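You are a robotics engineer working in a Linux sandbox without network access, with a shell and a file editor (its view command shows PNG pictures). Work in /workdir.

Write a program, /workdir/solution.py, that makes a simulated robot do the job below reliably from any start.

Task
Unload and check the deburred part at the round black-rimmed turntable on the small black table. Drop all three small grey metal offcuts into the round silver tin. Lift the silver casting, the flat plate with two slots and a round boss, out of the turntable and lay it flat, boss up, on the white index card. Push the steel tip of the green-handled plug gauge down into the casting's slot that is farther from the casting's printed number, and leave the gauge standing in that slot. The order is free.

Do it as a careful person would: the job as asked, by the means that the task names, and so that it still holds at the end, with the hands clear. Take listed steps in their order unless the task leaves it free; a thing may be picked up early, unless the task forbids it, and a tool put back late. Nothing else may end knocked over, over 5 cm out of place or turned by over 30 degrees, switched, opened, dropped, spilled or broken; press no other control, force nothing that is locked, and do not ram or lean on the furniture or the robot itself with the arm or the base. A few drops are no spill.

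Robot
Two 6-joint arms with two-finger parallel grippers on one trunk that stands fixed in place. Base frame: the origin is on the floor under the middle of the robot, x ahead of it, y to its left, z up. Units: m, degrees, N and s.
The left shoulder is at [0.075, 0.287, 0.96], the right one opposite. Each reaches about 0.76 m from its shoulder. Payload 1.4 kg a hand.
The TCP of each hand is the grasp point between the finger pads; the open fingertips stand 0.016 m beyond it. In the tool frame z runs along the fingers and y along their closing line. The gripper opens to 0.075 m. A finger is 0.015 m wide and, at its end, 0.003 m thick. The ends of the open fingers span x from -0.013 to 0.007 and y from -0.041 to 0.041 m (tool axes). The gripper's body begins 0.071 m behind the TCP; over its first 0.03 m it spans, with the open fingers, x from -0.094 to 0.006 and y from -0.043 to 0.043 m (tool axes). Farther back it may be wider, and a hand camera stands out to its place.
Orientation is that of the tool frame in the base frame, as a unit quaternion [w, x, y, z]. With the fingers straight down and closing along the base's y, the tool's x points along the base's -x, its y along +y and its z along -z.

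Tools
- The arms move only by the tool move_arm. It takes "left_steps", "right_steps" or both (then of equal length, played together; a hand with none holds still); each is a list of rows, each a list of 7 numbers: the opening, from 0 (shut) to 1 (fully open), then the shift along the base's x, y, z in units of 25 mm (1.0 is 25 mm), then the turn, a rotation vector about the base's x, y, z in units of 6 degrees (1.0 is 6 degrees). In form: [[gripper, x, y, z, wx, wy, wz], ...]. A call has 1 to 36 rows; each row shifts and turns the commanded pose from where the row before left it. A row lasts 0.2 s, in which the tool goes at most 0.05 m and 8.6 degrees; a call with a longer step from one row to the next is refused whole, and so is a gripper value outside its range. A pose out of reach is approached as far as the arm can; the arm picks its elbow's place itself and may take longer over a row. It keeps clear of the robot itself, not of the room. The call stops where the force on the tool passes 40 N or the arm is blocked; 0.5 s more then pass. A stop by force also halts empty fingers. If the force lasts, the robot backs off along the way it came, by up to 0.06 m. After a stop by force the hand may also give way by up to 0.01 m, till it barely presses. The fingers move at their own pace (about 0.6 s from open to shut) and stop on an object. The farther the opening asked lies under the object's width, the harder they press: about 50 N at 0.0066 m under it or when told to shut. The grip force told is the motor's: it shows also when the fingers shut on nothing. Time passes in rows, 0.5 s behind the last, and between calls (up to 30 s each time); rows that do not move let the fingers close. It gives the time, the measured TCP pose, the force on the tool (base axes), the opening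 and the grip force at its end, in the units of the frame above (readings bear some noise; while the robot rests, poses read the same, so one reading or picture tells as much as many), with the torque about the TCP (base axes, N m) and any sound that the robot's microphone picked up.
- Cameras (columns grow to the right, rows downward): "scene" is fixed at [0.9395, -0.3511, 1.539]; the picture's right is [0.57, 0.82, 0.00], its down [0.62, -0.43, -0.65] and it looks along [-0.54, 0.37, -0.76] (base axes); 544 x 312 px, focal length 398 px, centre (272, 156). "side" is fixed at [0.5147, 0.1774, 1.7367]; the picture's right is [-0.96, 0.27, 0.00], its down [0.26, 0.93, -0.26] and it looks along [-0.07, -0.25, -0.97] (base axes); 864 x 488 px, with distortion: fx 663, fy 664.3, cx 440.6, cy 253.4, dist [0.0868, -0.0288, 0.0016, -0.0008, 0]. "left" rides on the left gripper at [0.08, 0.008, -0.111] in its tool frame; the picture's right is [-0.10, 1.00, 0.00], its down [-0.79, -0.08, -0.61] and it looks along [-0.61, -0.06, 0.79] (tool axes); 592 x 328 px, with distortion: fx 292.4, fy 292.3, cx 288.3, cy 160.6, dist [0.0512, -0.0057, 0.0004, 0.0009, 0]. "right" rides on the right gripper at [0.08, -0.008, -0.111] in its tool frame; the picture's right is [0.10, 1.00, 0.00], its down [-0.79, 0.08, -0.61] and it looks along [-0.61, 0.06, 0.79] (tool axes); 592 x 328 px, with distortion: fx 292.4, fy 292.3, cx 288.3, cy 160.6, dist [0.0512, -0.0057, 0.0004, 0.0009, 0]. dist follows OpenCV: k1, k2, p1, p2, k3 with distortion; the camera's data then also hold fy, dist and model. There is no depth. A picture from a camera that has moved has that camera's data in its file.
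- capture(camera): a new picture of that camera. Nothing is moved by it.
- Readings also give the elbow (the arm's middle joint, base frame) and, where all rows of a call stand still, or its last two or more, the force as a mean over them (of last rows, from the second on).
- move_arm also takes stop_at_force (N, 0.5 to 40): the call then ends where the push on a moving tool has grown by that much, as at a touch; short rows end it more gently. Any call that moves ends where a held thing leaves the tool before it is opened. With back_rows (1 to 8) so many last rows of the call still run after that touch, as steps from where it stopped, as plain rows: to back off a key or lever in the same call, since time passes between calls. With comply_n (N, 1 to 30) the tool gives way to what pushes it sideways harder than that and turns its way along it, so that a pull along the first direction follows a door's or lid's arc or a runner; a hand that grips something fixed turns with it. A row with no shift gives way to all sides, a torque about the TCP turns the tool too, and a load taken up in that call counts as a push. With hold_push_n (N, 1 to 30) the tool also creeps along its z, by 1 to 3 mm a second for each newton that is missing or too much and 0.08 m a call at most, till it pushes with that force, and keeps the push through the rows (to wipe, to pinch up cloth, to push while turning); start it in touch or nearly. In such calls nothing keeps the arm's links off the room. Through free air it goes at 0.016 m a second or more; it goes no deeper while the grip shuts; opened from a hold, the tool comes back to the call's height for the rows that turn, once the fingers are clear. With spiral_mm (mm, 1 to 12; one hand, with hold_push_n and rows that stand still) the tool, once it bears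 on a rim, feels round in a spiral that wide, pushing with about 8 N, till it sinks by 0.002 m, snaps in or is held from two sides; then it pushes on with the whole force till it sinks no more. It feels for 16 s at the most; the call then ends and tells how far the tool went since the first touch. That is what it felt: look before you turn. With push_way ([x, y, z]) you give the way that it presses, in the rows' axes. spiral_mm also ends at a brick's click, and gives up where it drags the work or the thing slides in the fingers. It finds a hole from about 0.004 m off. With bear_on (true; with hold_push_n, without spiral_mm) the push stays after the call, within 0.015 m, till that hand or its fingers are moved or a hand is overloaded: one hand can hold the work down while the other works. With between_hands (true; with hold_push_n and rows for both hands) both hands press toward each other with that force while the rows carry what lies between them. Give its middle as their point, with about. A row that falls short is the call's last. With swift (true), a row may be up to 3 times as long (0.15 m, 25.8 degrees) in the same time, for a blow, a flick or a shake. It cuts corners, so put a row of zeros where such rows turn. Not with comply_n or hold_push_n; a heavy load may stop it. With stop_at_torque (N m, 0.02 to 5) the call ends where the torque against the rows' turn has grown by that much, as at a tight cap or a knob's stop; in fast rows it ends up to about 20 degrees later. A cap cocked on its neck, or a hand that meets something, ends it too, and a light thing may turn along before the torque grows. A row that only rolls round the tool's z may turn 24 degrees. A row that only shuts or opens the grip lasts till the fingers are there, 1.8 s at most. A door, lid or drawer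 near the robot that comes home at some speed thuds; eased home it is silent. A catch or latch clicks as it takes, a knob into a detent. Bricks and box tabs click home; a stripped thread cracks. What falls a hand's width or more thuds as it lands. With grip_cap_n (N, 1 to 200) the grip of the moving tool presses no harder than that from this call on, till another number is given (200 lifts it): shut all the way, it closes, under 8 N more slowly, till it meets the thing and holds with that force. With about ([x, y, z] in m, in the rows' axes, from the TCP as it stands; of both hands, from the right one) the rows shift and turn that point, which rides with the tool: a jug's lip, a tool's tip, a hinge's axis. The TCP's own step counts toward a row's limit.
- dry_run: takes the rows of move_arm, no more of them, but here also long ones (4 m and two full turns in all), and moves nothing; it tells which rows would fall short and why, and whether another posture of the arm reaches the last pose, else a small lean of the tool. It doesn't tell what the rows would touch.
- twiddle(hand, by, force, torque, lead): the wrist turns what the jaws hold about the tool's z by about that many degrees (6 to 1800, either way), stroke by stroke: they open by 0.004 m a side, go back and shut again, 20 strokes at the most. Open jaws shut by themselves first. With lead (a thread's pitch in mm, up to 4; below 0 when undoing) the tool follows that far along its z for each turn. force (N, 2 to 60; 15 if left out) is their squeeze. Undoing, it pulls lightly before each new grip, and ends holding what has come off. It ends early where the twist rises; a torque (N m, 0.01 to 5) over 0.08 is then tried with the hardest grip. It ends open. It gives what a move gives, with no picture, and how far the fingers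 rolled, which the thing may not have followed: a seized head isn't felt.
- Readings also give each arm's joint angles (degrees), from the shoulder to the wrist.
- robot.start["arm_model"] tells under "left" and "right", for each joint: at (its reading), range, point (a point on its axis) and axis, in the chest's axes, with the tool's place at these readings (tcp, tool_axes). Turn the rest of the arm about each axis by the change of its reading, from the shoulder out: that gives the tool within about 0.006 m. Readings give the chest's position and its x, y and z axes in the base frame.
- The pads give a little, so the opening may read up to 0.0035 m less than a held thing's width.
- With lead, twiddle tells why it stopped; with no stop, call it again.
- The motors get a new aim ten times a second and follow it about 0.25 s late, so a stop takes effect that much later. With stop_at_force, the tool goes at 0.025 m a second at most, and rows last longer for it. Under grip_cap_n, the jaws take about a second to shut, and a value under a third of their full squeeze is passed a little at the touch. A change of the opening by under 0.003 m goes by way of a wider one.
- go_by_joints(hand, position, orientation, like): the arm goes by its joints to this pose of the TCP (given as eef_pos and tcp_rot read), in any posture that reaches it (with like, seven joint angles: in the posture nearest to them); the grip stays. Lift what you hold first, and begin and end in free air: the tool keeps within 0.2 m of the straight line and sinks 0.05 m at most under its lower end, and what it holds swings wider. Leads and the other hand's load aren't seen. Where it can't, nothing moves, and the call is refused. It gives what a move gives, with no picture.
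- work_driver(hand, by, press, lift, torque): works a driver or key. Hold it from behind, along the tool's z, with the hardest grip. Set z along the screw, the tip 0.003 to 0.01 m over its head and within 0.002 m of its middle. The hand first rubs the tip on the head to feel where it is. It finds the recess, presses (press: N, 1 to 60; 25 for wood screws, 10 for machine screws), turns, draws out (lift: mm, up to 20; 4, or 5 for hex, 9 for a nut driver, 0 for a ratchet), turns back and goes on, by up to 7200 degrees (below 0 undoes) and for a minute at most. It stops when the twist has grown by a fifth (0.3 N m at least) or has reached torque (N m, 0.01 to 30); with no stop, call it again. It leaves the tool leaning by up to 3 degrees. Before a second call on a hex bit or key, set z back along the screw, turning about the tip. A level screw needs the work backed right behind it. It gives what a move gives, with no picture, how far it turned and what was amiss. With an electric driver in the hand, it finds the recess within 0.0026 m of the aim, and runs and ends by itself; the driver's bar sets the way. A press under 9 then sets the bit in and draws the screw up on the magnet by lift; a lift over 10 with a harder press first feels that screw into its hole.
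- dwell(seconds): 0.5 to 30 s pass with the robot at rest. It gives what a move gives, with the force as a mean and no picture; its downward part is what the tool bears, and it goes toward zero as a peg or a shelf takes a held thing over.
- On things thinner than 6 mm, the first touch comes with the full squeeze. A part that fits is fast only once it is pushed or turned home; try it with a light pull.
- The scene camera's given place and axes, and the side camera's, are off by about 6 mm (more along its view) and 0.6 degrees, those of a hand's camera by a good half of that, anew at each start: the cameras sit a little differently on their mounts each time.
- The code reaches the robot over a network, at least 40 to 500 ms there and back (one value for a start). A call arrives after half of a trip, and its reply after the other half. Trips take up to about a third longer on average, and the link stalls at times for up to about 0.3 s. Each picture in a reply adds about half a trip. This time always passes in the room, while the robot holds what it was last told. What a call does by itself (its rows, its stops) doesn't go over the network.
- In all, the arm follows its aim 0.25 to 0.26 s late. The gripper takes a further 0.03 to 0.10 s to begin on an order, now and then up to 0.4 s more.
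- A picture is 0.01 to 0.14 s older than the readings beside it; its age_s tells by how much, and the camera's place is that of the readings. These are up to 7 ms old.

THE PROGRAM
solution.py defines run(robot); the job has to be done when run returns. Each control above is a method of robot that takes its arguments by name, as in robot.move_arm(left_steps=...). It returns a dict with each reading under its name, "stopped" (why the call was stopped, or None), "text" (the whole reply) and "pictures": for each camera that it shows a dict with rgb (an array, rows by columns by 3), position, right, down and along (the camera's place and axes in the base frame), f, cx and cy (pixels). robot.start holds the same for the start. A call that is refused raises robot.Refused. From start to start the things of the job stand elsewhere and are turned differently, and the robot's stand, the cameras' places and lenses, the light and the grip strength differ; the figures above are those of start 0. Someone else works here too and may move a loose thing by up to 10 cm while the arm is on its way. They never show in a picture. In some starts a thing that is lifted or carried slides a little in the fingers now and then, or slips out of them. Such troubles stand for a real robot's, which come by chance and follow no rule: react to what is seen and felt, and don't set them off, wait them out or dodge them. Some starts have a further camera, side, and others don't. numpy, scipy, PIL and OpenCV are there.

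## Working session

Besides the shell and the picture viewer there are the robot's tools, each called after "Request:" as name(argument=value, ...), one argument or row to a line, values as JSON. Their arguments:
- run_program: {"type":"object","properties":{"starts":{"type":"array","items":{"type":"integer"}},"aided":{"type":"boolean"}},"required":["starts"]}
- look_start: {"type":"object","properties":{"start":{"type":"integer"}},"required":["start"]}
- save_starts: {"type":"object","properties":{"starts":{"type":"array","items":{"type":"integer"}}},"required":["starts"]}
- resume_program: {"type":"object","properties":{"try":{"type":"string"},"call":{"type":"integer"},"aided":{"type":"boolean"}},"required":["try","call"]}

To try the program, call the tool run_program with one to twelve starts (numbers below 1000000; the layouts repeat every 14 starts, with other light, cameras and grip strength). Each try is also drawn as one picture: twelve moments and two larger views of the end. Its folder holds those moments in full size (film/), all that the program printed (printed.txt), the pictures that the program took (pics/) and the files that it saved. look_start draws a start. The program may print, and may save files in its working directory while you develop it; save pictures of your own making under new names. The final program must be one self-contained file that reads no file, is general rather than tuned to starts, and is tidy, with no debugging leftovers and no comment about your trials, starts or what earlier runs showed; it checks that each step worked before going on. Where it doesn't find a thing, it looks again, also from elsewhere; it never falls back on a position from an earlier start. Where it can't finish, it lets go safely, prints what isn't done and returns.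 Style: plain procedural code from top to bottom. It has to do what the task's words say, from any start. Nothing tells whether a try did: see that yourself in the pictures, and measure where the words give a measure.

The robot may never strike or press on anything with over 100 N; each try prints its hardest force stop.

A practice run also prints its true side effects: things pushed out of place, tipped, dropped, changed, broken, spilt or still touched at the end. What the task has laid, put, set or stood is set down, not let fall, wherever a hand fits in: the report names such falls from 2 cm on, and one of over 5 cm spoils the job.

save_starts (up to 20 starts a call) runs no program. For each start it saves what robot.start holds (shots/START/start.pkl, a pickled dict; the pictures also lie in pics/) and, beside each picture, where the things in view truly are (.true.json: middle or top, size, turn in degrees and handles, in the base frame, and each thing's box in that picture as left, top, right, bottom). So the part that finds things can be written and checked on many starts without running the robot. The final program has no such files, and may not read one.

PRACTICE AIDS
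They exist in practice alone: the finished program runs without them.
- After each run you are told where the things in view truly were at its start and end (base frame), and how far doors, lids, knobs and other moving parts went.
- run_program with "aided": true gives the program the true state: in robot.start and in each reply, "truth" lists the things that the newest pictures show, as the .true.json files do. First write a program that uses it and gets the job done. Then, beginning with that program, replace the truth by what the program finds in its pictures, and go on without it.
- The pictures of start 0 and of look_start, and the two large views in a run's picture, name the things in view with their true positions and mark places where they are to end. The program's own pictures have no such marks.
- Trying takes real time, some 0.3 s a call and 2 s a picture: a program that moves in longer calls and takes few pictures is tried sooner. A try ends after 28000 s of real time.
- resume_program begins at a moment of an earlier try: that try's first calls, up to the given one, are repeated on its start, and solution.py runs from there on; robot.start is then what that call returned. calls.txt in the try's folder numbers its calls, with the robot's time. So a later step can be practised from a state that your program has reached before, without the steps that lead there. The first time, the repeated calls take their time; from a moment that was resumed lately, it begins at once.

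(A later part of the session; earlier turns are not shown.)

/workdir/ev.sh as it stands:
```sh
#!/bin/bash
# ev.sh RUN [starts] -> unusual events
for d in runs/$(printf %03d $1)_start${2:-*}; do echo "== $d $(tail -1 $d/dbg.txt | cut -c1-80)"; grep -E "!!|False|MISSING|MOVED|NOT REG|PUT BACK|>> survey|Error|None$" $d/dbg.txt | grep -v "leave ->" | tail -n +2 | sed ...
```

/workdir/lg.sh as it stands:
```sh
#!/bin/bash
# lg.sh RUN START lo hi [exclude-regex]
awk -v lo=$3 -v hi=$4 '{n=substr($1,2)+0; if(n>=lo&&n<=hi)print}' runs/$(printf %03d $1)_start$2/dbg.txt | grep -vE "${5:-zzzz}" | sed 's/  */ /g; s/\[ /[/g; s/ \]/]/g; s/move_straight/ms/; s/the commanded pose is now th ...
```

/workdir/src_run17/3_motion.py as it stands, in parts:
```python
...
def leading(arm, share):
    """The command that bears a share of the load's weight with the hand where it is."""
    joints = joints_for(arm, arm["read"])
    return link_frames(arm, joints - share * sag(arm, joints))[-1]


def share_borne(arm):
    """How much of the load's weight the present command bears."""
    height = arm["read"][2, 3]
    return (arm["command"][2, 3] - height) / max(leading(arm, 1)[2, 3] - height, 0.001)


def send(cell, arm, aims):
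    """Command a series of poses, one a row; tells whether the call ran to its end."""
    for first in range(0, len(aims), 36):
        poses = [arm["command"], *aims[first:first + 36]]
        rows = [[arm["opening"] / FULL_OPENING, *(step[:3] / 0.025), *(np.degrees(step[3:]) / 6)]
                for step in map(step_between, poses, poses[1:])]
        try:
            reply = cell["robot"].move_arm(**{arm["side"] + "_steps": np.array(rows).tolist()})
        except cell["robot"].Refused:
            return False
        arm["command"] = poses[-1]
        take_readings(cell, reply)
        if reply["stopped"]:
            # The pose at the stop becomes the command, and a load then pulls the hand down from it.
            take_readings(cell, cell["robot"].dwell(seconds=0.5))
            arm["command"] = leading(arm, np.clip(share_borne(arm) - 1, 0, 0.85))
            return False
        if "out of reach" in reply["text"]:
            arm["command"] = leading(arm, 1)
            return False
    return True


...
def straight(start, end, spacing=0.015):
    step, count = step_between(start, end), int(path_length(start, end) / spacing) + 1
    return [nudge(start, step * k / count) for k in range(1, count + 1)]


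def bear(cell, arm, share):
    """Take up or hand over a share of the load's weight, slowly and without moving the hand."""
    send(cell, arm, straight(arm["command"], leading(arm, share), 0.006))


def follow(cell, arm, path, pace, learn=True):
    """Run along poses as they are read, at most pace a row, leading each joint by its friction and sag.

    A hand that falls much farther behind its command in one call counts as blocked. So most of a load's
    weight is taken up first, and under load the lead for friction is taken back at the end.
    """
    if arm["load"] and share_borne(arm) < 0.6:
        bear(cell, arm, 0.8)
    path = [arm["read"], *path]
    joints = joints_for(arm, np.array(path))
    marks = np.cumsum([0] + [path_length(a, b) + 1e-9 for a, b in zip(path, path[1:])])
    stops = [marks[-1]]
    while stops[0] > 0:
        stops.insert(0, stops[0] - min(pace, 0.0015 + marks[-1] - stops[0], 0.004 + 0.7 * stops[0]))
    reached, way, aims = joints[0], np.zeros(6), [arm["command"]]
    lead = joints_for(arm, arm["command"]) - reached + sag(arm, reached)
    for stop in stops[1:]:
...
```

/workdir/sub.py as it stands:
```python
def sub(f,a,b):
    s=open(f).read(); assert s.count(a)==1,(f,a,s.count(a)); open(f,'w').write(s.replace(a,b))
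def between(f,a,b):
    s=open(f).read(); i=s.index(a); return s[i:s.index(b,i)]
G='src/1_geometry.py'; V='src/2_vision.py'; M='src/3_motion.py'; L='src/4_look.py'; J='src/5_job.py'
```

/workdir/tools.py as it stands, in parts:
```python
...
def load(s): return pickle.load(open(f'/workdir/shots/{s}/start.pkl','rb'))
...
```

```bash
cd /workdir && ls runs | tail -20 && N=30 ./ev.sh 17
```

```text
014_start0
015_start0
015_start1
015_start13
015_start2
015_start3
015_start5
015_start8
015_start9
016_start5
017_start0
017_start10
017_start11
017_start12
017_start2
017_start4
017_start6
017_start7
018_start0
018_start6
== runs/017_start0 [336]  clock 687s real 1898s cpu 230s
[74] !! stopped in row 12 (left hand): the arm was blocked; the commanded pose is now the measured one
[76] !! stopped in row 11 (left hand): the held thing left the tool; the commanded pose is now the measured one
[77] move_straight left False n 4 to [613. -5. 858.] miss [ 28.7 -14.3 76.1] [ -5.7 -11.5 0.4] F [-0.6 -0.3 0.1] w 0.1
[77] >> survey
[105] !! stopped in row 10 (left hand): the arm was blocked; the commanded pose is now the measured one
[106] move_straight left False n 3 to [609. -2. 859.] miss [-13.1 8.7 -26.1] [1.9 5.2 0.7] F [ 0.1 1.1 -1.3] w 40.1
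[108] !! stopped in row 10 (left hand): the arm was blocked; the commanded pose is now the measured one
[109] move_straight left False n 3 to [609. -2. 859.] miss [-12.6 7.6 -27.4] [1.8 4.2 0.2] F [-1. 0. 0.2] w 40.0
[111] !! stopped in row 10 (left hand): the arm was blocked; the commanded pose is now the measured one
[112] move_straight left False n 3 to [609. -2. 859.] miss [-15.8 9.4 -28.1] [2.2 4.8 0.4] F [-1.1 0.7 0.6] w 39.9
[117] !! stopped in row 20 (left hand): the arm was blocked; the commanded pose is now the measured one
[118] travel left False n 3 to [ 537. -209. 850.] miss [ 16.5 78.9 -43.5] [14.5 2.9 8.8] F [-7. 7.4 -1.2] w 39.9
[119] !! stopped in row 11 (left hand): the arm was blocked; the commanded pose is now the measured one
[120] travel left False n 2 to [ 537. -209. 850.] miss [ 17.2 81.4 -45.4] [14.6 2.6 9.1] F [-1.9 0.3 -0.7] w 39.9
[122] !! stopped in row 11 (left hand): the arm was blocked; the commanded pose is now the measured one
[123] travel left False n 2 to [ 537. -209. 850.] miss [ 17.4 81.9 -46.2] [14.9 2.4 9.3] F [ 0.8 -0.9 0.2] w 39.9
[124] !! stopped in row 11 (left hand): the arm was blocked; the commanded pose is now the measured one
[125] travel left False n 2 to [ 537. -209. 850.] miss [ 17.5 80.8 -46. ] [14.4 2. 9.2] F [-0.4 -0.3 0.4] w 39.9
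[125] PUT BACK
[127] !! stopped in row 20 (left hand): the arm was blocked; the commanded pose is now the measured one
[128] travel left False n 3 to [611. -3. 858.] miss [-62.2 -54.4 -14.8] [ -6.3 8.6 -15. ] F [ 0.8 -1.9 -1.1] w 39.9
[130] !! stopped in row 10 (left hand): the arm was blocked; the commanded pose is now the measured one
[131] travel left False n 3 to [611. -3. 858.] miss [-65.4 -59.4 -16.6] [ -5.8 9.4 -13.3] F [ 0.3 -2.4 -0.7] w 39.9
[133] !! stopped in row 10 (left hand): the arm was blocked; the commanded pose is now the measured one
[134] travel left False n 3 to [611. -3. 858.] miss [-65.3 -59.3 -16.7] [ -5.7 10. -12.6] F [ 0.5 -1.8 -1.2] w 39.8
[136] !! stopped in row 10 (left hand): the arm was blocked; the commanded pose is now the measured one
[137] travel left False n 3 to [611. -3. 858.] miss [-64.2 -58.9 -18.4] [ -5.5 9.5 -11.8] F [ 1.4 -2.5 -1.1] w 39.4
[145] !! stopped in row 5 (left hand): the arm was blocked; the commanded pose is now the measured one
[146] move_straight left False n 9 to [546. -62. 854.] miss [ -4.2 4.5 -10.3] [1.4 0.8 1. ] F [-0.5 0.2 -0.2] w 39.5
[164] MISSING casting 0.10/611 err[-1.5 21.3 10.7] yaw -146/-157.0 tilt 9.2/14
== runs/017_start10 [343]  clock 739s real 2160s cpu 335s
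[21] take offcut False w 33.9 err[-1.3 -5.6 -0. ] yaw 164/154.0 tilt 0.0/0 F [ 0.1 0.2 -1.4]
[59] >> survey
[74] plan_offcut_grasp 8.1s None
[74] >> survey
[84] plan_offcut_grasp 14.5s None
[84] >> survey
[111] take offcut False w 34.1 err[ 0.7 -1.1 -0. ] yaw 157/156.0 tilt 0.0/0 F [-0.5 1. -2. ]
[111] >> survey
[122] plan_offcut_grasp 2.4s None
[122] >> survey
[280] >> survey
[303] take offcut False w 34.0 err[-0.7 -5.3 -0. ] yaw 158/141.0 tilt 0.0/0 F [ 0.2 0.5 -2.5]
[303] >> survey
[323] MISSING offcut 0.13/57 err[-1.4 24.2 0. ] yaw 48/141.0 tilt 0.0/0
[323] MOVED
[323] approach -> False
[323] take offcut False w 34.2 err[ 0.1 -1.7 -0. ] yaw 145/141.0 tilt 0.0/0 F [-2.1 -0.3 -0.8]
== runs/017_start11 [384]  clock 824s real 2591s cpu 361s
[80] !! stopped in row 10 (left hand): the held thing left the tool; the commanded pose is now the measured one
[81] move_straight left False n 3 to [614. 2. 857.] miss [25.5 -9.8 79. ] [ -4.4 -11.8 -0.6] F [ 0.4 -0.4 -0.3] w 0.1
[81] >> survey
[110] !! stopped in row 6 (left hand): the arm was blocked; the commanded pose is now the measured one
[111] move_straight left False n 4 to [609. 7. 860.] miss [-15.8 7. -26.5] [1.9 6.4 0.5] F [-0.9 0.6 -0.9] w 39.8
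[113] !! stopped in row 10 (left hand): the arm was blocked; the commanded pose is now the measured one
[114] move_straight left False n 3 to [609. 7. 860.] miss [-13.6 7.1 -27.4] [2.1 4.9 0.2] F [ 0. 0.4 -0.5] w 39.6
[121] !! stopped in row 12 (left hand): the held thing left the tool; the commanded pose is now the measured one
[122] travel left False n 2 to [ 549. -203. 852.] miss [21.7 -3.9 63.7] [-6.9 -8. -0.6] F [ 1.7 -2.4 -0.9] w 0.2
[122] >> survey
[133] MISSING casting 0.04/551 err[ 57.2 156.7 59.3] yaw -134/-123.0 tilt 6.0/19
[133] MISSING card -0.09/124 err[10.5 25.5 -0.8] yaw 54/-125.0 tilt 0.2/0
[214] MOVED
[214] approach -> False
[214] take gauge False w 35.6 err[ 1.7 -7. -4.3] yaw -107/0.0 tilt 93.0/90 F [ 0.1 -0.3 1.9]
== runs/017_start12 [251]  clock 470s real 1407s cpu 195s
[33] MISSING offcut 0.02/49 err[-14.4 49.4 -0. ] yaw -33/-135.0 tilt 0.0/0
[34] approach -> False
[34] take offcut False w 34.4 err[-14.4 49.4 -0. ] yaw -33/-135.0 tilt 0.0/0 F [ 0.4 0.4 -2.5]
[50] >> survey
[102] !! stopped in row 10 (left hand): the arm was blocked; the commanded pose is now the measured one
[103] move_straight left False n 3 to [584. 31. 857.] miss [-11.5 5.4 -26.9] [1.4 4.7 0.6] F [ 0.1 0.3 -0.7] w 39.9
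[123] !! stopped in row 5 (left hand): the arm was blocked; the commanded pose is now the measured one
[124] move_straight left False n 2 to [ 541. -170. 780.] miss [-8.7 3.2 -8.4] [ 0.9 2.5 -1.1] F [-0.4 -0.1 -0.2] w 39.8
== runs/017_start2 [278]  clock 576s real 1634s cpu 228s
[10] MISSING tin 0.26/674 err[-31.2 7. -0.1] yaw -1/-133.0 tilt 0.0/0
[104] travel right False n 0 to [ 502. -177. 818.] miss [-231. -240.5 164. ] [ 8.6 44.9 30.3] F [ 0.3 -0.8 -1.9] w 75.3
[104] travel right False n 0 to [ 502. -177. 818.] miss [-231. -240.5 164. ] [ 8.6 44.9 30.3] F [ 0.3 -0.8 -1.9] w 75.3
== runs/017_start4 [245]  clock 520s real 1578s cpu 186s
[75] !! stopped in row 10 (left hand): the arm was blocked; the commanded pose is now the measured one
[76] move_straight left False n 3 to [576. 28. 858.] miss [-15.8 7.3 -26.4] [1.7 5.2 0.6] F [-0.1 -0.6 -1.1] w 40.0
== runs/017_start6 [290]  clock 516s real 1630s cpu 208s
[89] !! stopped in row 10 (left hand): the arm was blocked; the commanded pose is now the measured one
[90] move_straight left False n 3 to [655. 23. 858.] miss [-10.7 5.5 -26.6] [1.4 4.8 0.9] F [ 0.3 -0.6 -1.3] w 39.9
[92] !! stopped in row 9 (left hand): the arm was blocked; the commanded pose is now the measured one
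[93] move_straight left False n 3 to [655. 23. 858.] miss [ -9.3 5.9 -27.3] [0.8 3.3 0.7] F [ 0.5 -0.1 -1.1] w 39.9
[96] !! stopped in row 9 (left hand): the arm was blocked; the commanded pose is now the measured one
[97] move_straight left False n 4 to [655. 23. 858.] miss [-19.1 9.6 -27.2] [2.4 6.2 1. ] F [ 0.2 0.2 -1.8] w 40.2
[109] !! stopped in row 6 (left hand): the arm was blocked; the commanded pose is now the measured one
[110] move_straight left False n 4 to [ 568. -169. 790.] miss [ -9.9 7.2 -16.8] [2.3 3.3 0. ] F [-0.5 0.5 0. ] w 40.2
[119] !! stopped in row 4 (left hand): the arm was blocked; the commanded pose is now the measured one
[120] move_straight left False n 6 to [ 568. -169. 780.] miss [-2.3 0.7 -6.4] [-0.2 0.3 -0. ] F [-0.3 -0.2 0.3] w 40.0
[165] MOVED
[165] approach -> False
[165] take gauge False w 35.5 err[1. 3.5 1.4] yaw -115/-30.0 tilt 107.4/90 F [-0.3 0.6 2.2]
[169] MOVED
[169] approach -> False
[169] take gauge False w 35.5 err[-1.3 1.4 -2.3] yaw -114/-30.0 tilt 103.8/90 F [-5.6 1.1 0.4]
[203] lower -> False
[203] PUT BACK
[249] move_straight right False n 7 to [ 604. -110. 836.] miss [-2.3 2. -7.1] [0.6 1.6 0.9] F [ 4.8 0.1 -0.4] w 14.7
== runs/017_start7 [237]  clock 458s real 1370s cpu 165s
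```

```bash
cd /workdir && cat t22.py; cat ex/a.py | head -60; for s in 0 6; do tail -40 runs/018_start$s/dbg.txt | cut -c1-170; done
```

```text
from t21 import *
for run in sys.argv[1:]:
    print(run)
    for x in calls(run):
        A=arm[x['side']]; w=x['r'][x['side']+'_gripper_width']
        if not(.035<w<.045 and x['r'][x['side']+'_gripper_force']>5): continue
        l0=step_between(x['a'],x['Ts'][0]); l1=step_between(x['b'],x['Ts'][-1]); dc=step_between(x['Ts'][0],x['Ts'][-1]); dm=step_between(x['a'],x['b']); last=step_between(x['Ts'][-2],x['Ts'][-1])
        n=lambda s:'%3.0f/%4.1f'%(np.linalg.norm(s[:3])*1e3,np.degrees(np.linalg.norm(s[3:])))
        print(' %3d'%x['c'],'STOP' if x['r']['stopped'] else '    ','good' if x['good'] else '  ? ','rows %2d'%(len(x['Ts'])-1),'dt %.1f'%(x['r']['clock']-x['prev']['clock']),'lag0',n(l0),'lag1',n(l1),'dlag',n(l1-l0),'cmd',n(dc),'moved',n(dm),'last',n(last),'F',np.array(x['r'][x['side']+'_wrist_force']))
def experiment(robot):
    cell=set_up(robot); look_for_table(cell); survey(cell)
    casting=one(cell,'casting'); cell['things']=others(cell,*all_of(cell,'offcut'))
    arm,grasp=plan_casting_grasp(cell,casting_places(cell)); park(cell,other_arm(cell,arm))
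    assert take(cell,arm,casting,grasp,CASTING_OPENING,.04)
    arm.update(load=CASTING_WEIGHT, load_point=apply(arm["grip"], (0.006, 0, 0.01))); T0=true_pose(arm)
    def rep(t,ok):
        s=step_between(arm['read'],arm['command']); print(t,ok,'rise %.0f'%((true_pose(arm)-T0)[2,3]*1e3),'pitch',np.degrees(step_between(T0,true_pose(arm))[3:]),'lag %.0f/%.1f'%(np.linalg.norm(s[:3])*1e3,np.degrees(np.linalg.norm(s[3:]))),'F',arm['force'],'share %.2f'%share_borne(arm))
    bear(cell,arm,.7); rep('bear',1)
    ok=move_straight(cell,arm,raised(T0,.06),.005); rep('lift',ok)
    if not ok: return
    for k in range(4):
        for h in (.055,.06):
            ok=move_straight(cell,arm,raised(T0,h),.005); rep('small %.3f'%h,ok)
            if not ok: return
    measure_load(cell,arm,[hand_view(cell,arm),*fixed_views(cell)]); print('tilt',tilt(casting['T']),vs_truth(casting))
    for h in (.04,.03,.024,.018,.012,.008,.004,0,-.004):
        ok=move_straight(cell,arm,raised(T0,h),.005); rep('down %.3f'%h,ok)
        if not ok: return
[0]  mount [  80.6    5.2 -107.7]
[0]  mount [  78.4   -7.4 -105.9]
[0]  >> survey
[1]   travel left True n 1 to [270. 162. 980.] miss [-0.5  0.9 -1.2] [ 0.4 -0.1 -0. ] F [ 2.7 -2.5  2.1] w 75.0
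[1]   plan_watch 0.1s ['[ 517. -251.  866.] az 6 lean 0 side 0']
[2]   travel right True n 1 to [ 517. -251.  866.] miss [0.5 1.1 1.5] [ 0.4 -0.1 -0.3] F [-8.1 -1.4 -1. ] w 75.0
[3]   view right e [-5.3 -0.7 -2.4] [-0.6  1.9 -0.8] d [ 0.5 -0.1  1. ] [-0.4  0.3 -0.8]  tab 0.71/345 cas 0.75/79 tin 0.86/111 car 1.00/92 gau 0.63/64
[3]   plan_watch 0.1s ['[ 514. -121.  863.] az 22 lean 8 side 0']
[4]   travel right True n 1 to [ 514. -121.  863.] miss [ 1.1 -0.6 -0.6] [-0.3 -0.2  0.2] F [-13.3  -6.1  -1.6] w 75.0
[5]   view right e [-3.9 -4.2 -3.1] [-1.1  2.1 -0.8] d [ 1.  -1.6  0.7] [-0.1  0.3 -0. ]  tab 0.68/524 cas 0.72/71 tin 0.83/211 car 1.04/113
[6]   travel right True n 1 to [ 270. -420.  980.] miss [-0.2 -0.9  0.2] [-0.  -0.1 -0.2] F [ 1.5  0.3 -0.8] w 75.0
[6]   plan_watch 0.1s ['[496.  85. 857.] az -27 lean 16 side 0']
[7]   travel left True n 1 to [496.  85. 857.] miss [ 3.2 -1.4  1.7] [-0.3 -0.4 -0.2] F [-1.6  0.2 -0.3] w 75.0
[8]   view left e [-3.1  8.1 -4.4] [ 2.1  2.9 -1. ] d [3.  5.1 1. ] [ 1.3  1.4 -1. ]  tab 0.65/399 cas 0.69/207 tin 0.87/161 car 0.87/22 gau 0.76/47
[10]   confirm casting 0.78/676 err[-0.7 -1.6 -0.1] yaw -135/-135.0 tilt 3.8/3
[10]   confirm tin 0.85/590 err[ 0.   0.6 -0.3] yaw -1/-135.0 tilt 0.1/0
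[10]   confirm card 1.04/333 err[-0.5  0.5 -0.9] yaw 95/-85.0 tilt 0.0/0
[10]   confirm gauge 0.70/176 err[-0.9  0.4  0.1] yaw -11/-85.0 tilt 90.0/90
[10]  survey
[10]    . table [651.  32. 740.] sure 0.00 unseen
[10]    . casting [649.  30. 819.] sure 0.80 err[-0.7 -1.6 -0.1] yaw -135/-135.0 tilt 3.8/3
[10]    . tin [494. -51. 765.] sure 0.80 err[ 0.   0.6 -0.3] yaw -1/-135.0 tilt 0.1/0
[10]    . card [ 570. -167.  740.] sure 1.02 err[-0.5  0.5 -0.9] yaw 95/-85.0 tilt 0.0/0
[10]    . gauge [ 518. -284.  747.] sure 0.58 err[-0.9  0.4  0.1] yaw -11/-85.0 tilt 90.0/90
[10]    . offcut [503. 112. 744.] sure 0.65 err[ 0.2  0.6 -0.1] yaw 10/6.0 tilt 0.0/0
[10]    . offcut [ 505. -225.  744.] sure 0.58 err[ 0.4  1.  -0.2] yaw -134/-135.0 tilt 0.0/0
[10]    . offcut [ 508. -179.  744.] sure 0.54 err[ 0.4  0.2 -0.1] yaw -111/-115.0 tilt 0.0/0
[10]  plan_casting_grasp 2.2s ['left', '[614.  -5. 828.] az -45 lean 60 side 4']
[11]    travel left True n 1 to [597.  11. 868.] miss [-1.8  3.6  0.3] [0.6 0.4 0.2] F [-6.4  1.3  1.9] w 75.0
[13]    view left e [  1.5   5.2 -15.3] [ 2.6  2.3 -0.8] d [ 2.4 -1.  -2.1] [ 0.3 -0.3 -0.5]  tab 0.58/150 cas 0.84/246 tin 0.84/41 car 0.95/33 gau 0.64/42
[15]    confirm casting 0.84/245 err[-0.2 -2.  -0.3] yaw -135/-135.0 tilt 3.8/3
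[16]    move_straight left True n 1 to [606.   3. 847.] miss [-1.2  0.1 -0.2] [-0.1  0.2 -0.3] F [-4.7  2.8  2.3] w 59.8
[17]    view left e [  2.7   7.2 -15.6] [ 2.5  2.3 -0.7] d [ 1.4  1.7 -0.1] [-0.1  0.   0.1]  tab 0.46/122 cas 0.79/389 tin 0.63/78 car 0.89/30 gau 0.54/30
[17]    confirm casting 0.87/390 err[-1.1 -2.7 -0.2] yaw -136/-135.0 tilt 3.8/3
[24]    move_straight left True n 7 to [614.  -6. 828.] miss [ 2.6 -1.6  1.7] [ 0.4 -0.4  0.4] F [ 3.6 -1.5 -1. ] w 59.8
[24]   approach -> True
[25]  take casting True w 39.7 err[-1.1 -1.7 -0.2] yaw -136/-135.0 tilt 3.8/3 F [-1.9  1.5  1.7]
[27]   !! stopped in row 16 (left hand): the arm was blocked; the commanded pose is now the measured one
[28]  move_straight left False n 2 to [613.  -7. 885.] miss [-24.1  12.  -47.6] [3.6 8.7 0.5] F [-0.5 -0.2 -4.2] w 39.7
[28]  clock 74s real 226s cpu 34s
[0]  mount [  77.4    9.7 -105.6]
[0]  mount [  82.7   -8.8 -115. ]
[0]  >> survey
[1]   travel left True n 1 to [270. 190. 980.] miss [-0.1  0.8  0. ] [ 0.2  0.2 -0.1] F [ 3.1 -1.6  0.7] w 74.8
[1]   plan_watch 0.1s ['[ 549. -225.  854.] az 9 lean 8 side 0']
[2]   travel right True n 1 to [ 549. -225.  854.] miss [ 0.1 -1.3  0.8] [ 0.1 -0.1  0.2] F [7.  1.4 0.7] w 75.2
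[3]   view right e [ 1.5 -3.9  0.2] [ 1.6 -1.7 -2.1] d [ 7.7 -2.9  4.8] [ 1.8 -3.4 -2.1]  tab 0.66/306 cas 0.75/176 tin 0.94/101 car 1.03/95 gau 0.59/54
[3]   plan_watch 0.1s ['[ 536. -101.  843.] az 23 lean 24 side 0']
[4]   travel right True n 1 to [ 536. -101.  843.] miss [-2.8 -0.1 -4.2] [ 0.1  0.4 -0.2] F [ 0.9 -2.1 -0.9] w 75.2
[5]   view right e [ 0.8 -4.6  1.1] [ 2.2 -1.1 -1.9] d [-1.8 -2.4 -0.5] [ 0.2  0.  -0.1]  tab 0.67/533 cas 0.74/85 tin 0.78/181 car 1.05/119 gau 0.20/7
[6]   travel right True n 1 to [ 270. -420.  980.] miss [1.2 1.2 2.8] [ 0.1 -0.7  0.4] F [-0.7  0.5 -1.1] w 75.2
[6]   plan_watch 0.1s ['[532. 107. 858.] az -22 lean 16 side 0']
[7]   travel left True n 1 to [532. 107. 858.] miss [-0.2 -0.8  0.1] [-0.2  0.3 -0. ] F [-7.1  2.  -0.8] w 74.8
[8]   view left e [ 2.2 -3.7 -3.7] [-0.1  1.7  2.5] d [ 8.3 -6.2  1.9] [-0.8  0.1  2.5]  tab 0.56/309 cas 0.71/220 tin 0.88/196 car 0.94/40 gau 0.58/30
[10]   confirm casting 0.76/735 err[-1.1 -1.6 -0.1] yaw -136/-135.0 tilt 4.0/3
[10]   confirm tin 0.83/633 err[ 0.1  1.6 -0. ] yaw -0/-135.0 tilt 0.1/0
[10]   confirm card 1.05/357 err[-0.5  0.9 -0.7] yaw 95/-85.0 tilt 0.2/0
[10]   confirm gauge 0.61/152 err[-1.7  0.4 -0.1] yaw -158/-85.0 tilt 90.0/90
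[10]  survey
[10]    . table [694.  60. 740.] sure 0.00 unseen
[10]    . casting [692.  58. 819.] sure 0.85 err[-1.1 -1.6 -0.1] yaw -136/-135.0 tilt 4.0/3
[10]    . tin [537. -22. 765.] sure 0.70 err[ 0.1  1.6 -0. ] yaw -0/-135.0 tilt 0.1/0
[10]    . card [ 612. -139.  740.] sure 1.02 err[-0.5  0.9 -0.7] yaw 95/-85.0 tilt 0.2/0
[10]    . gauge [ 560. -256.  747.] sure 0.58 err[-1.7  0.4 -0.1] yaw -158/-85.0 tilt 90.0/90
[10]    . offcut [544.  99. 744.] sure 0.61 err[-0.8 -0.1 -0.1] yaw 93/92.0 tilt 0.0/0
[10]    . offcut [ 543. -152.  744.] sure 0.61 err[-1.2  1.6 -0.2] yaw 34/29.0 tilt 0.0/0
[10]    . offcut [ 546. -196.  744.] sure 0.55 err[-0.5  1.1 -0.2] yaw -130/-135.0 tilt 0.0/0
[10]  plan_casting_grasp 0.9s ['left', '[657.  23. 828.] az -46 lean 60 side 4']
[11]    travel left True n 1 to [640.  39. 868.] miss [-1.5  1.9 -2.7] [0.2 0.6 0.5] F [ 3.4 -2.2  1.7] w 74.8
[13]    view left e [ 3.7 -3.7 -8.5] [-1.   3.3  1. ] d [ 1.4 -1.4 -1.2] [-0.3  0.8 -0.4]  tab 0.54/146 cas 0.83/267 tin 0.84/32 car 0.90/34 gau 0.62/40
[15]    confirm casting 0.83/271 err[-1.3 -1.3  0.2] yaw -135/-135.0 tilt 3.8/3
[17]    move_straight left True n 2 to [649.  31. 848.] miss [ 0.2 -0.9 -0.6] [-0.1  0.1 -0.1] F [ 0.5 -0.8  0.9] w 59.7
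[18]    view left e [ 4.8 -2.5 -8.9] [-1.   3.3  1.1] d [ 1.3  1.1 -0.1] [0. 0. 0.]  tab 0.40/115 cas 0.84/400 tin 0.49/55 car 0.87/33 gau 0.38/35
[18]    confirm casting 0.92/399 err[-1.8 -2.1  0.3] yaw -135/-135.0 tilt 3.8/3
[25]    move_straight left True n 7 to [656.  22. 828.] miss [ 1.3 -0.8  0.9] [ 0.2 -0.2  0.2] F [-7.3  2.4  0.6] w 59.7
[25]   approach -> True
[26]  take casting True w 39.8 err[-0.8 -2.1  0.3] yaw -135/-135.0 tilt 3.8/3 F [-4.3  0.7  1. ]
[28]   !! stopped in row 16 (left hand): the arm was blocked; the commanded pose is now the measured one
[29]  move_straight left False n 2 to [656.  23. 886.] miss [-21.9  10.  -48.4] [2.8 8.7 0.8] F [ 1.9  0.5 -2.5] w 39.5
[29]  clock 71s real 217s cpu 33s
```

```bash
cd /workdir && cat > /tmp/p1.py <<'EOF'
from sub import *
sub(M,'''    """Take up or hand over a share of the load's weight, slowly and without moving the hand."""
    send(cell, arm, straight(arm["command"], leading(arm, share), 0.006))
''','''    """Take up or hand over a share of the load's weight, in stages and without moving the hand."""
    aims = straight(arm["command"], leading(arm, share), 0.006)
    return all(send(cell, arm, aims[k:k + 4]) for k in range(0, len(aims), 4))
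''')
sub(M,'''So most of a load's
    weight is taken up first, and under load the lead for friction is taken back at the end.
    """
    if arm["load"] and share_borne(arm) < 0.6:
        bear(cell, arm, 0.8)
''','''So a load's weight
    is taken up first, and under load the lead for friction is taken back at the end.
    """
    if arm["load"] and share_borne(arm) < 0.75 and not bear(cell, arm, 1):
        return False
''')
sub(M,'np.clip(share_borne(arm) - 1, 0, 0.85)','np.clip(share_borne(arm) - 1.2, 0, 0.85)')
EOF
python3 /tmp/p1.py; ./lg.sh 17 10 10 60 "view|confirm" | cut -c1-160 | head -70; cat ov.py | head -30
```

```text
[10] survey
[10] . table [649. 175. 740.] sure 0.00 unseen
[10] . casting [648. 174. 818.] sure 0.77 err[-0.2 -0.6 -0.6] yaw -135/-135.0 tilt 3.8/3
[10] . tin [494. 92. 765.] sure 0.70 err[0.7 0.2 -0.1] yaw 3/-135.0 tilt 0.2/0
[10] . card [570. -24. 740.] sure 1.00 err[0.5 0.1 -0.5] yaw 95/-85.0 tilt 0.2/0
[10] . gauge [518. -142. 747.] sure 0.61 err[1. -0.6 -0.1] yaw -159/-85.0 tilt 90.0/90
[10] . offcut [485. -79. 744.] sure 0.60 err[0.2 -0.4 -0.] yaw 44/38.0 tilt 0.0/0
[10] . offcut [513. -8. 744.] sure 0.55 err[0.4 -0.5 -0.1] yaw 46/43.0 tilt 0.0/0
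[10] . offcut [460. 227. 744.] sure 0.51 err[-0.4 -0.7 -0.] yaw 160/157.0 tilt 0.0/0
[10] >> clear_offcuts
[10] plan_offcut_grasp 8.5s ['left', '[457. 225. 762.] az -20 lean 8 side 12', 0.034]
[11] travel left True n 1 to [451. 221. 822.] miss [-1.1 -0.8 -1.7] [-0.1 0.5 -0.3] F [4.6 -0.8 -1.2] w 75.1
[16] ms left True n 1 to [455. 224. 782.] miss [-2.4 0.1 -0.1] [0.3 0.2 -0.4] F [-0.8 0.9 1.9] w 33.3
[18] ms left True n 1 to [457. 226. 762.] miss [-0.7 0.1 -0.6] [0. 0.3 0.4] F [-2.8 0.3 1.5] w 33.3
[18] approach -> True
[21] ms left True n 1 to [452. 221. 821.] miss [0.6 -0.3 -1.4] [-0.1 -0.2 -0.2] F [0.1 0.2 -1.4] w 33.9
[21] take offcut False w 33.9 err[-1.3 -5.6 -0.] yaw 164/154.0 tilt 0.0/0 F [0.1 0.2 -1.4]
[21] plan_offcut_grasp 1.4s ['right', '[511. -10. 759.] az 46 lean 16 side 0', 0.034]
[22] travel left True n 1 to [270. 305. 980.] miss [1.3 -0.1 1.3] [0.2 -0.3 0.1] F [0.4 -1. -1.7] w 33.9
[23] travel right True n 1 to [505. -16. 819.] miss [-0.7 -1.2 3.1] [0.3 -0.4 -0.3] F [-11.4 -7.6 -0.2] w 74.9
[29] ms right True n 2 to [509. -13. 779.] miss [1. 0.3 0.4] [-0.3 -0.2 0.] F [-1.7 -0.5 0.6] w 33.7
[34] ms right True n 4 to [511. -11. 759.] miss [0. -0.2 -1.2] [0.3 0.6 0.2] F [0.5 -0.7 1.7] w 33.7
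[34] approach -> True
[35] take offcut True w 12.0 err[-0.4 -1.8 -0.1] yaw 47/43.0 tilt 0.0/0 F [0.4 -0.1 0.9]
[36] ms right True n 1 to [508. -16. 818.] miss [1.9 -0.3 -6.8] [0.4 -0.4 0.1] F [1.7 0.4 -1.1] w 12.0
[36] plan_drop 5.9s ['[500. 98. 771.] az 42 lean 48 side 0', 0.05, '[0. 0. 0.]']
[39] travel right True n 3 to [500. 98. 821.] miss [-0.2 0.7 0.2] [0.2 -0.2 -0.2] F [-0.9 0.2 -3.1] w 12.0
[41] ms right True n 1 to [500. 98. 771.] miss [2.4 -2.1 2.1] [0.3 -0.5 -0.4] F [-2.2 -1.7 1.9] w 12.0
[43] ms right True n 1 to [500. 98. 821.] miss [1.8 0.9 2.7] [0.4 -0.6 -0.] F [0.2 -0.2 -1.6] w 23.6
[43] left 2
[43] plan_offcut_grasp 1.0s ['right', '[484. -80. 758.] az 44 lean 8 side 0', 0.034]
[44] travel right True n 1 to [481. -83. 818.] miss [0.1 2.2 1.6] [0.4 -0.1 0.3] F [-3.8 -1.5 0.9] w 23.6
[49] ms right True n 1 to [483. -81. 778.] miss [0.6 -1.1 1.1] [-0. -0.1 0.5] F [-2.6 -0.2 2.1] w 33.8
[52] ms right True n 2 to [483. -80. 758.] miss [-0.4 -0.4 -0.5] [-0.6 0.1 0.1] F [7.5 4. 1.3] w 33.8
[52] approach -> True
[53] take offcut True w 11.9 err[0.5 -1.4 -0.] yaw 43/41.0 tilt 0.0/0 F [3. 2. 2.2]
[54] ms right True n 1 to [479. -82. 817.] miss [0.7 0.1 1.6] [0.2 -0.4 0.2] F [1.7 0.6 -1.7] w 11.9
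[54] plan_drop 8.8s ['[488. 80. 782.] az 42 lean 24 side 0', 0.04, '[-0. -0. 0.]']
[55] travel right True n 1 to [488. 80. 822.] miss [3.9 1.1 -2.8] [0.5 -0.1 -0.3] F [0.2 -0.2 0.7] w 11.9
[57] ms right True n 1 to [488. 80. 782.] miss [-0.2 -0.4 2.5] [-0. -0.3 -0.2] F [-1.6 -2.6 2.] w 11.9
[59] ms right True n 1 to [488. 80. 822.] miss [-2.9 0.4 -0.8] [-0.5 0.1 0.3] F [-0.8 -1.1 -1.9] w 24.1
[59] left 1
[59] >> survey
[59] plan_watch 0.1s ['[562. -163. 846.] az 48 lean 24 side 0']
[60] travel right True n 1 to [562. -163. 846.] miss [0.2 -0.7 -1.] [-0.4 -0.3 -0.] F [-1.9 -0.6 0.5] w 24.1
from dev import *
n=sys.argv[1]; calls=[int(x) for x in sys.argv[2].split(',')]; k=float(sys.argv[3]) if len(sys.argv)>3 else 1
L={l['call']:l for l in runlog(n)['log'] if 'cam' in l}; ims=[]
for c in calls:
    v,cell=logview(n,L[c]); box=None
    if L[c]['cam'] in('scene','side'): box=apply(one(cell,'table')['T'],prism(TABLE_TOP,0,100)/1000)
    if len(sys.argv)>4: t=one(cell,sys.argv[4]); box=middle(t)+np.array(list(product((-1,1),repeat=3)))*(float(sys.argv[5]) if len(sys.argv)>5 else .05)
    ims.append(overlay(v,cell['things'],k,box))
save('v/a.png',sheet(ims,min(len(ims),max(1,1400//max(i.shape[1] for i in ims)))))
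```

```bash
cd /workdir && cat dev.py | head -70; ls runs/017_start10 runs/017_start10/pics | head -40; ./lg.sh 17 10 10 21 | cut -c1-200; python3 - <<'EOF'
import pickle
d=pickle.load(open('runs/017_start10/log.pkl','rb'))
for c,k,r in d['moves']:
    if c in (18,19,20,21,108,109,110,111,300,301,302,303): print(c, round(r['left_gripper_width']*1e3,1), r['left_gripper_force'], r['left_eef_pos'], r['left_wrist_force'])
EOF
```

```text
import glob,time,sys,pickle,json
exec(''.join(open(f).read() for f in sorted(glob.glob('/workdir/src/[0-9]_*.py'))))
from tools import load,truth,sheet,save,up,gam,rd
np.set_printoptions(precision=2,suppress=True,linewidth=200,legacy='1.25')
def overlay(view,things,k=2,box=None,g=.7,occ=()):
    im=up(gam(view['rgb'],g),k).copy(); im[up(view['valid'].astype(np.uint8),k)==0]//=2
    for t in things:
        e=edge_points(view,t,[*things,*occ],3)
        for p in e['pixels']: cv2.circle(im,tuple(int(x) for x in ((p+.5)*k-.5).round()),0,(255,0,0) if t.get('kind')=='table' else (255,255,0),-1)
    if box is not None:
        P=(project(view,box)*k).astype(int); a=np.maximum(P.min(0),0); b=P.max(0); im=im[a[1]:b[1],a[0]:b[0]]
    return im
NAMES={'finished casting':'casting','index card':'card','offcut tin':'tin','sprue offcut':'offcut','plug gauge':'gauge'}
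def true_list(tr): return [(NAMES[t['name']],np.array(t['centre']),t['yaw']) for t in tr if t['name'] in NAMES]
import copy
def unstrip(c):
    c=copy.deepcopy(c)
    for t in c['things']: t['model']=MODELS[t['kind']]
    for a in c['arms'].values(): a['held']=None if a['held'] is None else c['things'][a['held']]
    return c
def rundir(n):
    n=str(n).split(':'); return glob.glob('/workdir/runs/%03d_start%s'%(int(n[0]),n[1] if len(n)>1 else '*'))[0]
def runlog(n):
    R=pickle.load(open(rundir(n)+'/log.pkl','rb')); V=[l for l in R['log'] if 'cam' in l]
    F=[f[:-5] for f in sorted(glob.glob(rundir(n)+'/pics/*.json'),key=lambda f:int(f.split('/')[-1].split('_')[0])) if '.true' not in f and '/000_' not in f][-len(V):]
    for l,f in zip(V,F): assert f.endswith(l['cam']); l['file']=f
    return R
def logview(n,l):
    v=make_view(rd(l['file'])); v['Tpic']=v['T']; v['T']=l['T']; v['valid']=np.unpackbits(l['valid'])[:v['valid'].size].reshape(v['valid'].shape)>0
    c=unstrip(l['cell'])
    if l['cam'] in c['arms']: v['pivot']=(v['T']@np.linalg.inv(c['arms'][l['cam']]['mount']))[:3,3]
    return v,c
def mm(s): return '%s %s'%((np.array(s[:3])*1e3).round(1), np.degrees(s[3:]).round(2))
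def fake_cell(s,offcuts=False):
    tr=true_list(truth(s)); c=[t for t in tr if t[0]=='casting'][0][1]; d=load(s)
    table=new_thing('table',pose((c[0]+.0015,c[1]+.0005,.74))); things=[table]
    for k,p,y in tr:
        T=flat_pose(p[0],p[1],.74,y)
        if k=='casting': T=raised(T,.056)@turned('y',3.3)
        if k=='offcut':
            T=raised(T,.004)
            if not offcuts: continue
        if k=='gauge': T=flat_pose(p[0],p[1],.747,y+90)@turned('y',-90)@pose(-UP*.0425)
        things.append(new_thing(k,T))
    cell={"robot": None, "arms": {}, "things": things, "cameras": {}, "surveys": 0, "offcuts left": 3, "drop spots": [], "number side": 1, "failed grasps": np.zeros((0,4,4))}
    for side, y in (("left", 0.3), ("right", -0.3)):
        cell["arms"][side] = dict(side=side, base=np.array([0.06, y, .96]), opening=FULL_OPENING, held=None, grip=None, load=0, load_point=np.zeros(3), way=np.zeros(6), friction=FRICTION, samples=[], errors=ERROR_USUAL, seen_at=np.zeros((0, 4, 4)), local_errors=np.zeros((0, 6)))
    take_readings(cell,d)
    for side,a in cell['arms'].items():
        a['mount']=np.linalg.inv(a['read'])@make_view(d['pictures'][side])['T']; a['read']=pose((.27,c[1]+.06 if side=='left' else -.42,.98))@hand_pose(0,0); a['command']=a['read']
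    cell['room']=unstrip(pickle.load(open('/workdir/room.pkl','rb')))['room'] if False else room(table)
    return cell
def pose_txt(T): return '%s az %.0f lean %.0f side %.0f'%((T[:3,3]*1e3).round(),heading(T[:3,1])-90,np.degrees(np.arcsin(-T[2,0])),np.degrees(np.arcsin(T[2,1])))
runs/017_start10:
calls.txt
dbg.txt
film
film.png
log.pkl
pics
printed.txt
solution.py

runs/017_start10/pics:
000_left.json
000_left.png
000_right.json
000_right.png
000_scene.json
000_scene.png
000_side.json
000_side.png
004_right.json
004_right.png
007_right.json
007_right.png
011_left.json
011_left.png
012_scene.json
012_scene.png
013_side.json
013_side.png
017_left.json
017_left.png
018_scene.json
018_scene.png
019_side.json
019_side.png
021_left.json
021_left.png
032_right.json
032_right.png
033_scene.json
[10] confirm casting 0.76/609 err[-0.2 -0.6 -0.6] yaw -135/-135.0 tilt 3.8/3
[10] confirm tin 0.84/690 err[0.7 0.2 -0.1] yaw 3/-135.0 tilt 0.2/0
[10] confirm card 1.04/355 err[0.5 0.1 -0.5] yaw 95/-85.0 tilt 0.2/0
[10] confirm gauge 0.62/117 err[1. -0.6 -0.1] yaw -159/-85.0 tilt 90.0/90
[10] survey
[10] . table [649. 175. 740.] sure 0.00 unseen
[10] . casting [648. 174. 818.] sure 0.77 err[-0.2 -0.6 -0.6] yaw -135/-135.0 tilt 3.8/3
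[10] . tin [494. 92. 765.] sure 0.70 err[0.7 0.2 -0.1] yaw 3/-135.0 tilt 0.2/0
[10] . card [570. -24. 740.] sure 1.00 err[0.5 0.1 -0.5] yaw 95/-85.0 tilt 0.2/0
[10] . gauge [518. -142. 747.] sure 0.61 err[1. -0.6 -0.1] yaw -159/-85.0 tilt 90.0/90
[10] . offcut [485. -79. 744.] sure 0.60 err[0.2 -0.4 -0.] yaw 44/38.0 tilt 0.0/0
[10] . offcut [513. -8. 744.] sure 0.55 err[0.4 -0.5 -0.1] yaw 46/43.0 tilt 0.0/0
[10] . offcut [460. 227. 744.] sure 0.51 err[-0.4 -0.7 -0.] yaw 160/157.0 tilt 0.0/0
[10] >> clear_offcuts
[10] plan_offcut_grasp 8.5s ['left', '[457. 225. 762.] az -20 lean 8 side 12', 0.034]
[11] travel left True n 1 to [451. 221. 822.] miss [-1.1 -0.8 -1.7] [-0.1 0.5 -0.3] F [4.6 -0.8 -1.2] w 75.1
[13] view left e [-4.3 2.9 0.3] [1.4 -0.6 -1.7] d [-1.4 -1.3 -0.3] [0.1 -0.2 0.1] tab 0.85/287 cas 0.67/31 tin 0.89/94 off 0.37/17 off 0.45/38
[15] confirm offcut 0.47/38 err[-0.4 0.1 -0.] yaw 163/157.0 tilt 0.0/0
[16] ms left True n 1 to [455. 224. 782.] miss [-2.4 0.1 -0.1] [0.3 0.2 -0.4] F [-0.8 0.9 1.9] w 33.3
[17] view left e [-4.4 1.2 0.7] [1.6 -0.1 -1.8] d [-0.2 -1.7 0.2] [0.2 0.4 -0.2] tab 0.77/271 tin 0.97/56 off 0.52/43
[17] confirm offcut 0.54/43 err[-0.3 0.4 -0.] yaw 164/157.0 tilt 0.0/0
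[18] ms left True n 1 to [457. 226. 762.] miss [-0.7 0.1 -0.6] [0. 0.3 0.4] F [-2.8 0.3 1.5] w 33.3
[18] approach -> True
[21] ms left True n 1 to [452. 221. 821.] miss [0.6 -0.3 -1.4] [-0.1 -0.2 -0.2] F [0.1 0.2 -1.4] w 33.9
[21] take offcut False w 33.9 err[-1.3 -5.6 -0.] yaw 164/154.0 tilt 0.0/0 F [0.1 0.2 -1.4]
[21] plan_offcut_grasp 1.4s ['right', '[511. -10. 759.] az 46 lean 16 side 0', 0.034]
18 33.3 0.1 [0.4611, 0.2253, 0.7608] [-2.8, 0.3, 1.5]
19 0.0 37.0 [0.463, 0.2247, 0.7622] [-1.8, -0.5, 2.7]
20 33.9 0.1 [0.462, 0.2254, 0.7605] [-3.5, 0.0, 0.9]
21 33.9 0.0 [0.4567, 0.2187, 0.8193] [0.1, 0.2, -1.4]
108 34.4 0.1 [0.4628, 0.2272, 0.7645] [-3.4, 1.2, 0.5]
109 0.0 41.9 [0.4621, 0.2236, 0.7634] [-0.5, 0.1, -0.8]
110 34.1 0.1 [0.4632, 0.2256, 0.7654] [1.3, -0.1, 0.4]
111 34.1 0.0 [0.4635, 0.2132, 0.823] [-0.5, 1.0, -2.0]
300 34.1 0.1 [0.4612, 0.2276, 0.7601] [-1.4, -0.2, 1.0]
301 0.1 39.3 [0.461, 0.2253, 0.7613] [-2.6, 0.5, 1.5]
302 34.0 0.0 [0.4611, 0.2251, 0.761] [-2.7, -0.4, 1.4]
303 34.0 0.0 [0.4487, 0.2181, 0.8214] [0.2, 0.5, -2.5]
```

```bash
cd /workdir && python3 ov.py 17:10 13,17,103,106 1.2 && ./lg.sh 17 10 95 111 | cut -c1-200
```

```text
Traceback (most recent call last):
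  File "/workdir/ov.py", line 5, in <module>
    v,cell=logview(n,L[c]); box=None
                     ~^^^
KeyError: 106
```

View /workdir/v/a.png

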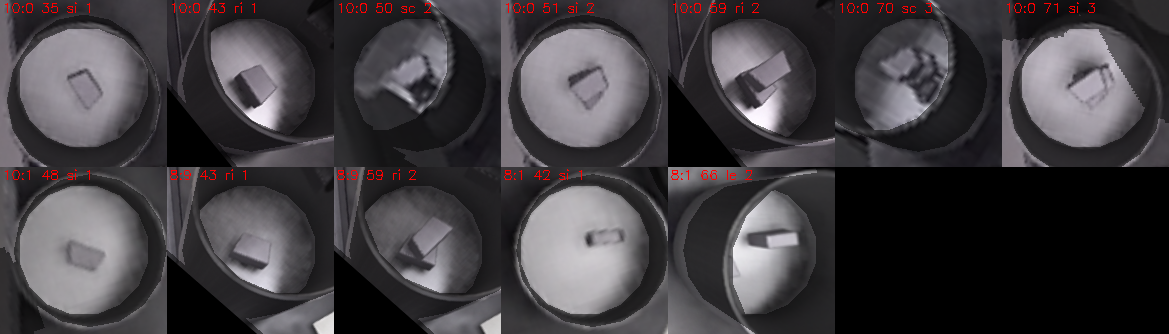

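```bash
cd /workdir && ./lg.sh 17 10 95 111 | cut -c1-200; python3 ov.py 17:10 13,17 1.15
```

```text
[95] travel left True n 1 to [587. 243. 872.] miss [-1.7 2.9 -4.2] [0.3 0.7 0.3] F [-3.3 -0.2 -1.5] w 74.5
[96] view left e [-4.7 1.1 -0.6] [1.8 -0.6 -1.6] d [-0.2 -0.4 0.1] [0.1 -0.1 0.] tab 0.72/343 cas 0.80/310 car 0.81/23 off 0.07/31
[98] confirm casting 0.78/995 err[-0.2 -0.9 -0.6] yaw -135/-135.0 tilt 3.9/3
[98] confirm tin 0.81/569 err[0.3 -0.1 -0.2] yaw 8/-135.0 tilt 0.2/0
[98] confirm card 1.05/390 err[0.5 0.2 -0.5] yaw 95/-85.0 tilt 0.5/0
[98] confirm gauge 0.66/187 err[1.1 -0.4 0.] yaw -0/-85.0 tilt 90.0/90
[98] survey
[98] . table [649. 175. 740.] sure 0.00 unseen
[98] . casting [648. 174. 818.] sure 0.77 err[-0.2 -0.9 -0.6] yaw -135/-135.0 tilt 3.9/3
[98] . tin [493. 92. 765.] sure 0.70 err[0.3 -0.1 -0.2] yaw 8/-135.0 tilt 0.2/0
[98] . card [569. -24. 740.] sure 1.00 err[0.5 0.2 -0.5] yaw 95/-85.0 tilt 0.5/0
[98] . gauge [518. -142. 747.] sure 0.61 err[1.1 -0.4 0.] yaw -0/-85.0 tilt 90.0/90
[98] . offcut [461. 232. 744.] sure 0.47 err[-0. -2. -0.] yaw 157/154.0 tilt 0.0/0
[98] plan_offcut_grasp 15.9s ['left', '[461. 227. 764.] az -23 lean -8 side 20', 0.034]
[99] travel left True n 1 to [461. 216. 824.] miss [-1.8 0.2 0.] [-0. 0.4 0.1] F [-4.3 2.7 1.5] w 74.5
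[101] view left e [-2.3 1.8 0.] [1.1 -0.5 -1.8] d [0.6 0.1 -0.8] [-0.1 -0.3 0.1] tab 0.82/257 tin 0.83/82 off 0.58/36
[103] confirm offcut 0.57/36 err[-0.2 -2. -0.] yaw 157/154.0 tilt 0.0/0
[104] ms left True n 1 to [461. 223. 784.] miss [2.2 -1.1 1.7] [-0. -0.1 -0.4] F [-1.1 -1.3 1.5] w 34.4
[105] view left e [-2.9 0.2 0.1] [1.2 -0.3 -2.] d [-0.3 -0.6 -0.2] [0. -0. -0.1] tab 0.83/247 tin 0.60/5 off 0.56/43
[105] confirm offcut 0.56/43 err[-0.3 -2.1 -0.] yaw 157/154.0 tilt 0.0/0
[108] ms left True n 3 to [461. 227. 764.] miss [-0.9 -0.2 0.5] [0. 0.5 0.3] F [-3.4 1.2 0.5] w 34.4
[108] approach -> True
[111] ms left True n 1 to [460. 214. 825.] miss [0.8 0.5 -2.6] [-0.2 -0.2 -0.2] F [-0.5 1. -2.] w 34.1
[111] take offcut False w 34.1 err[0.7 -1.1 -0.] yaw 157/156.0 tilt 0.0/0 F [-0.5 1. -2.]
[111] >> survey
```

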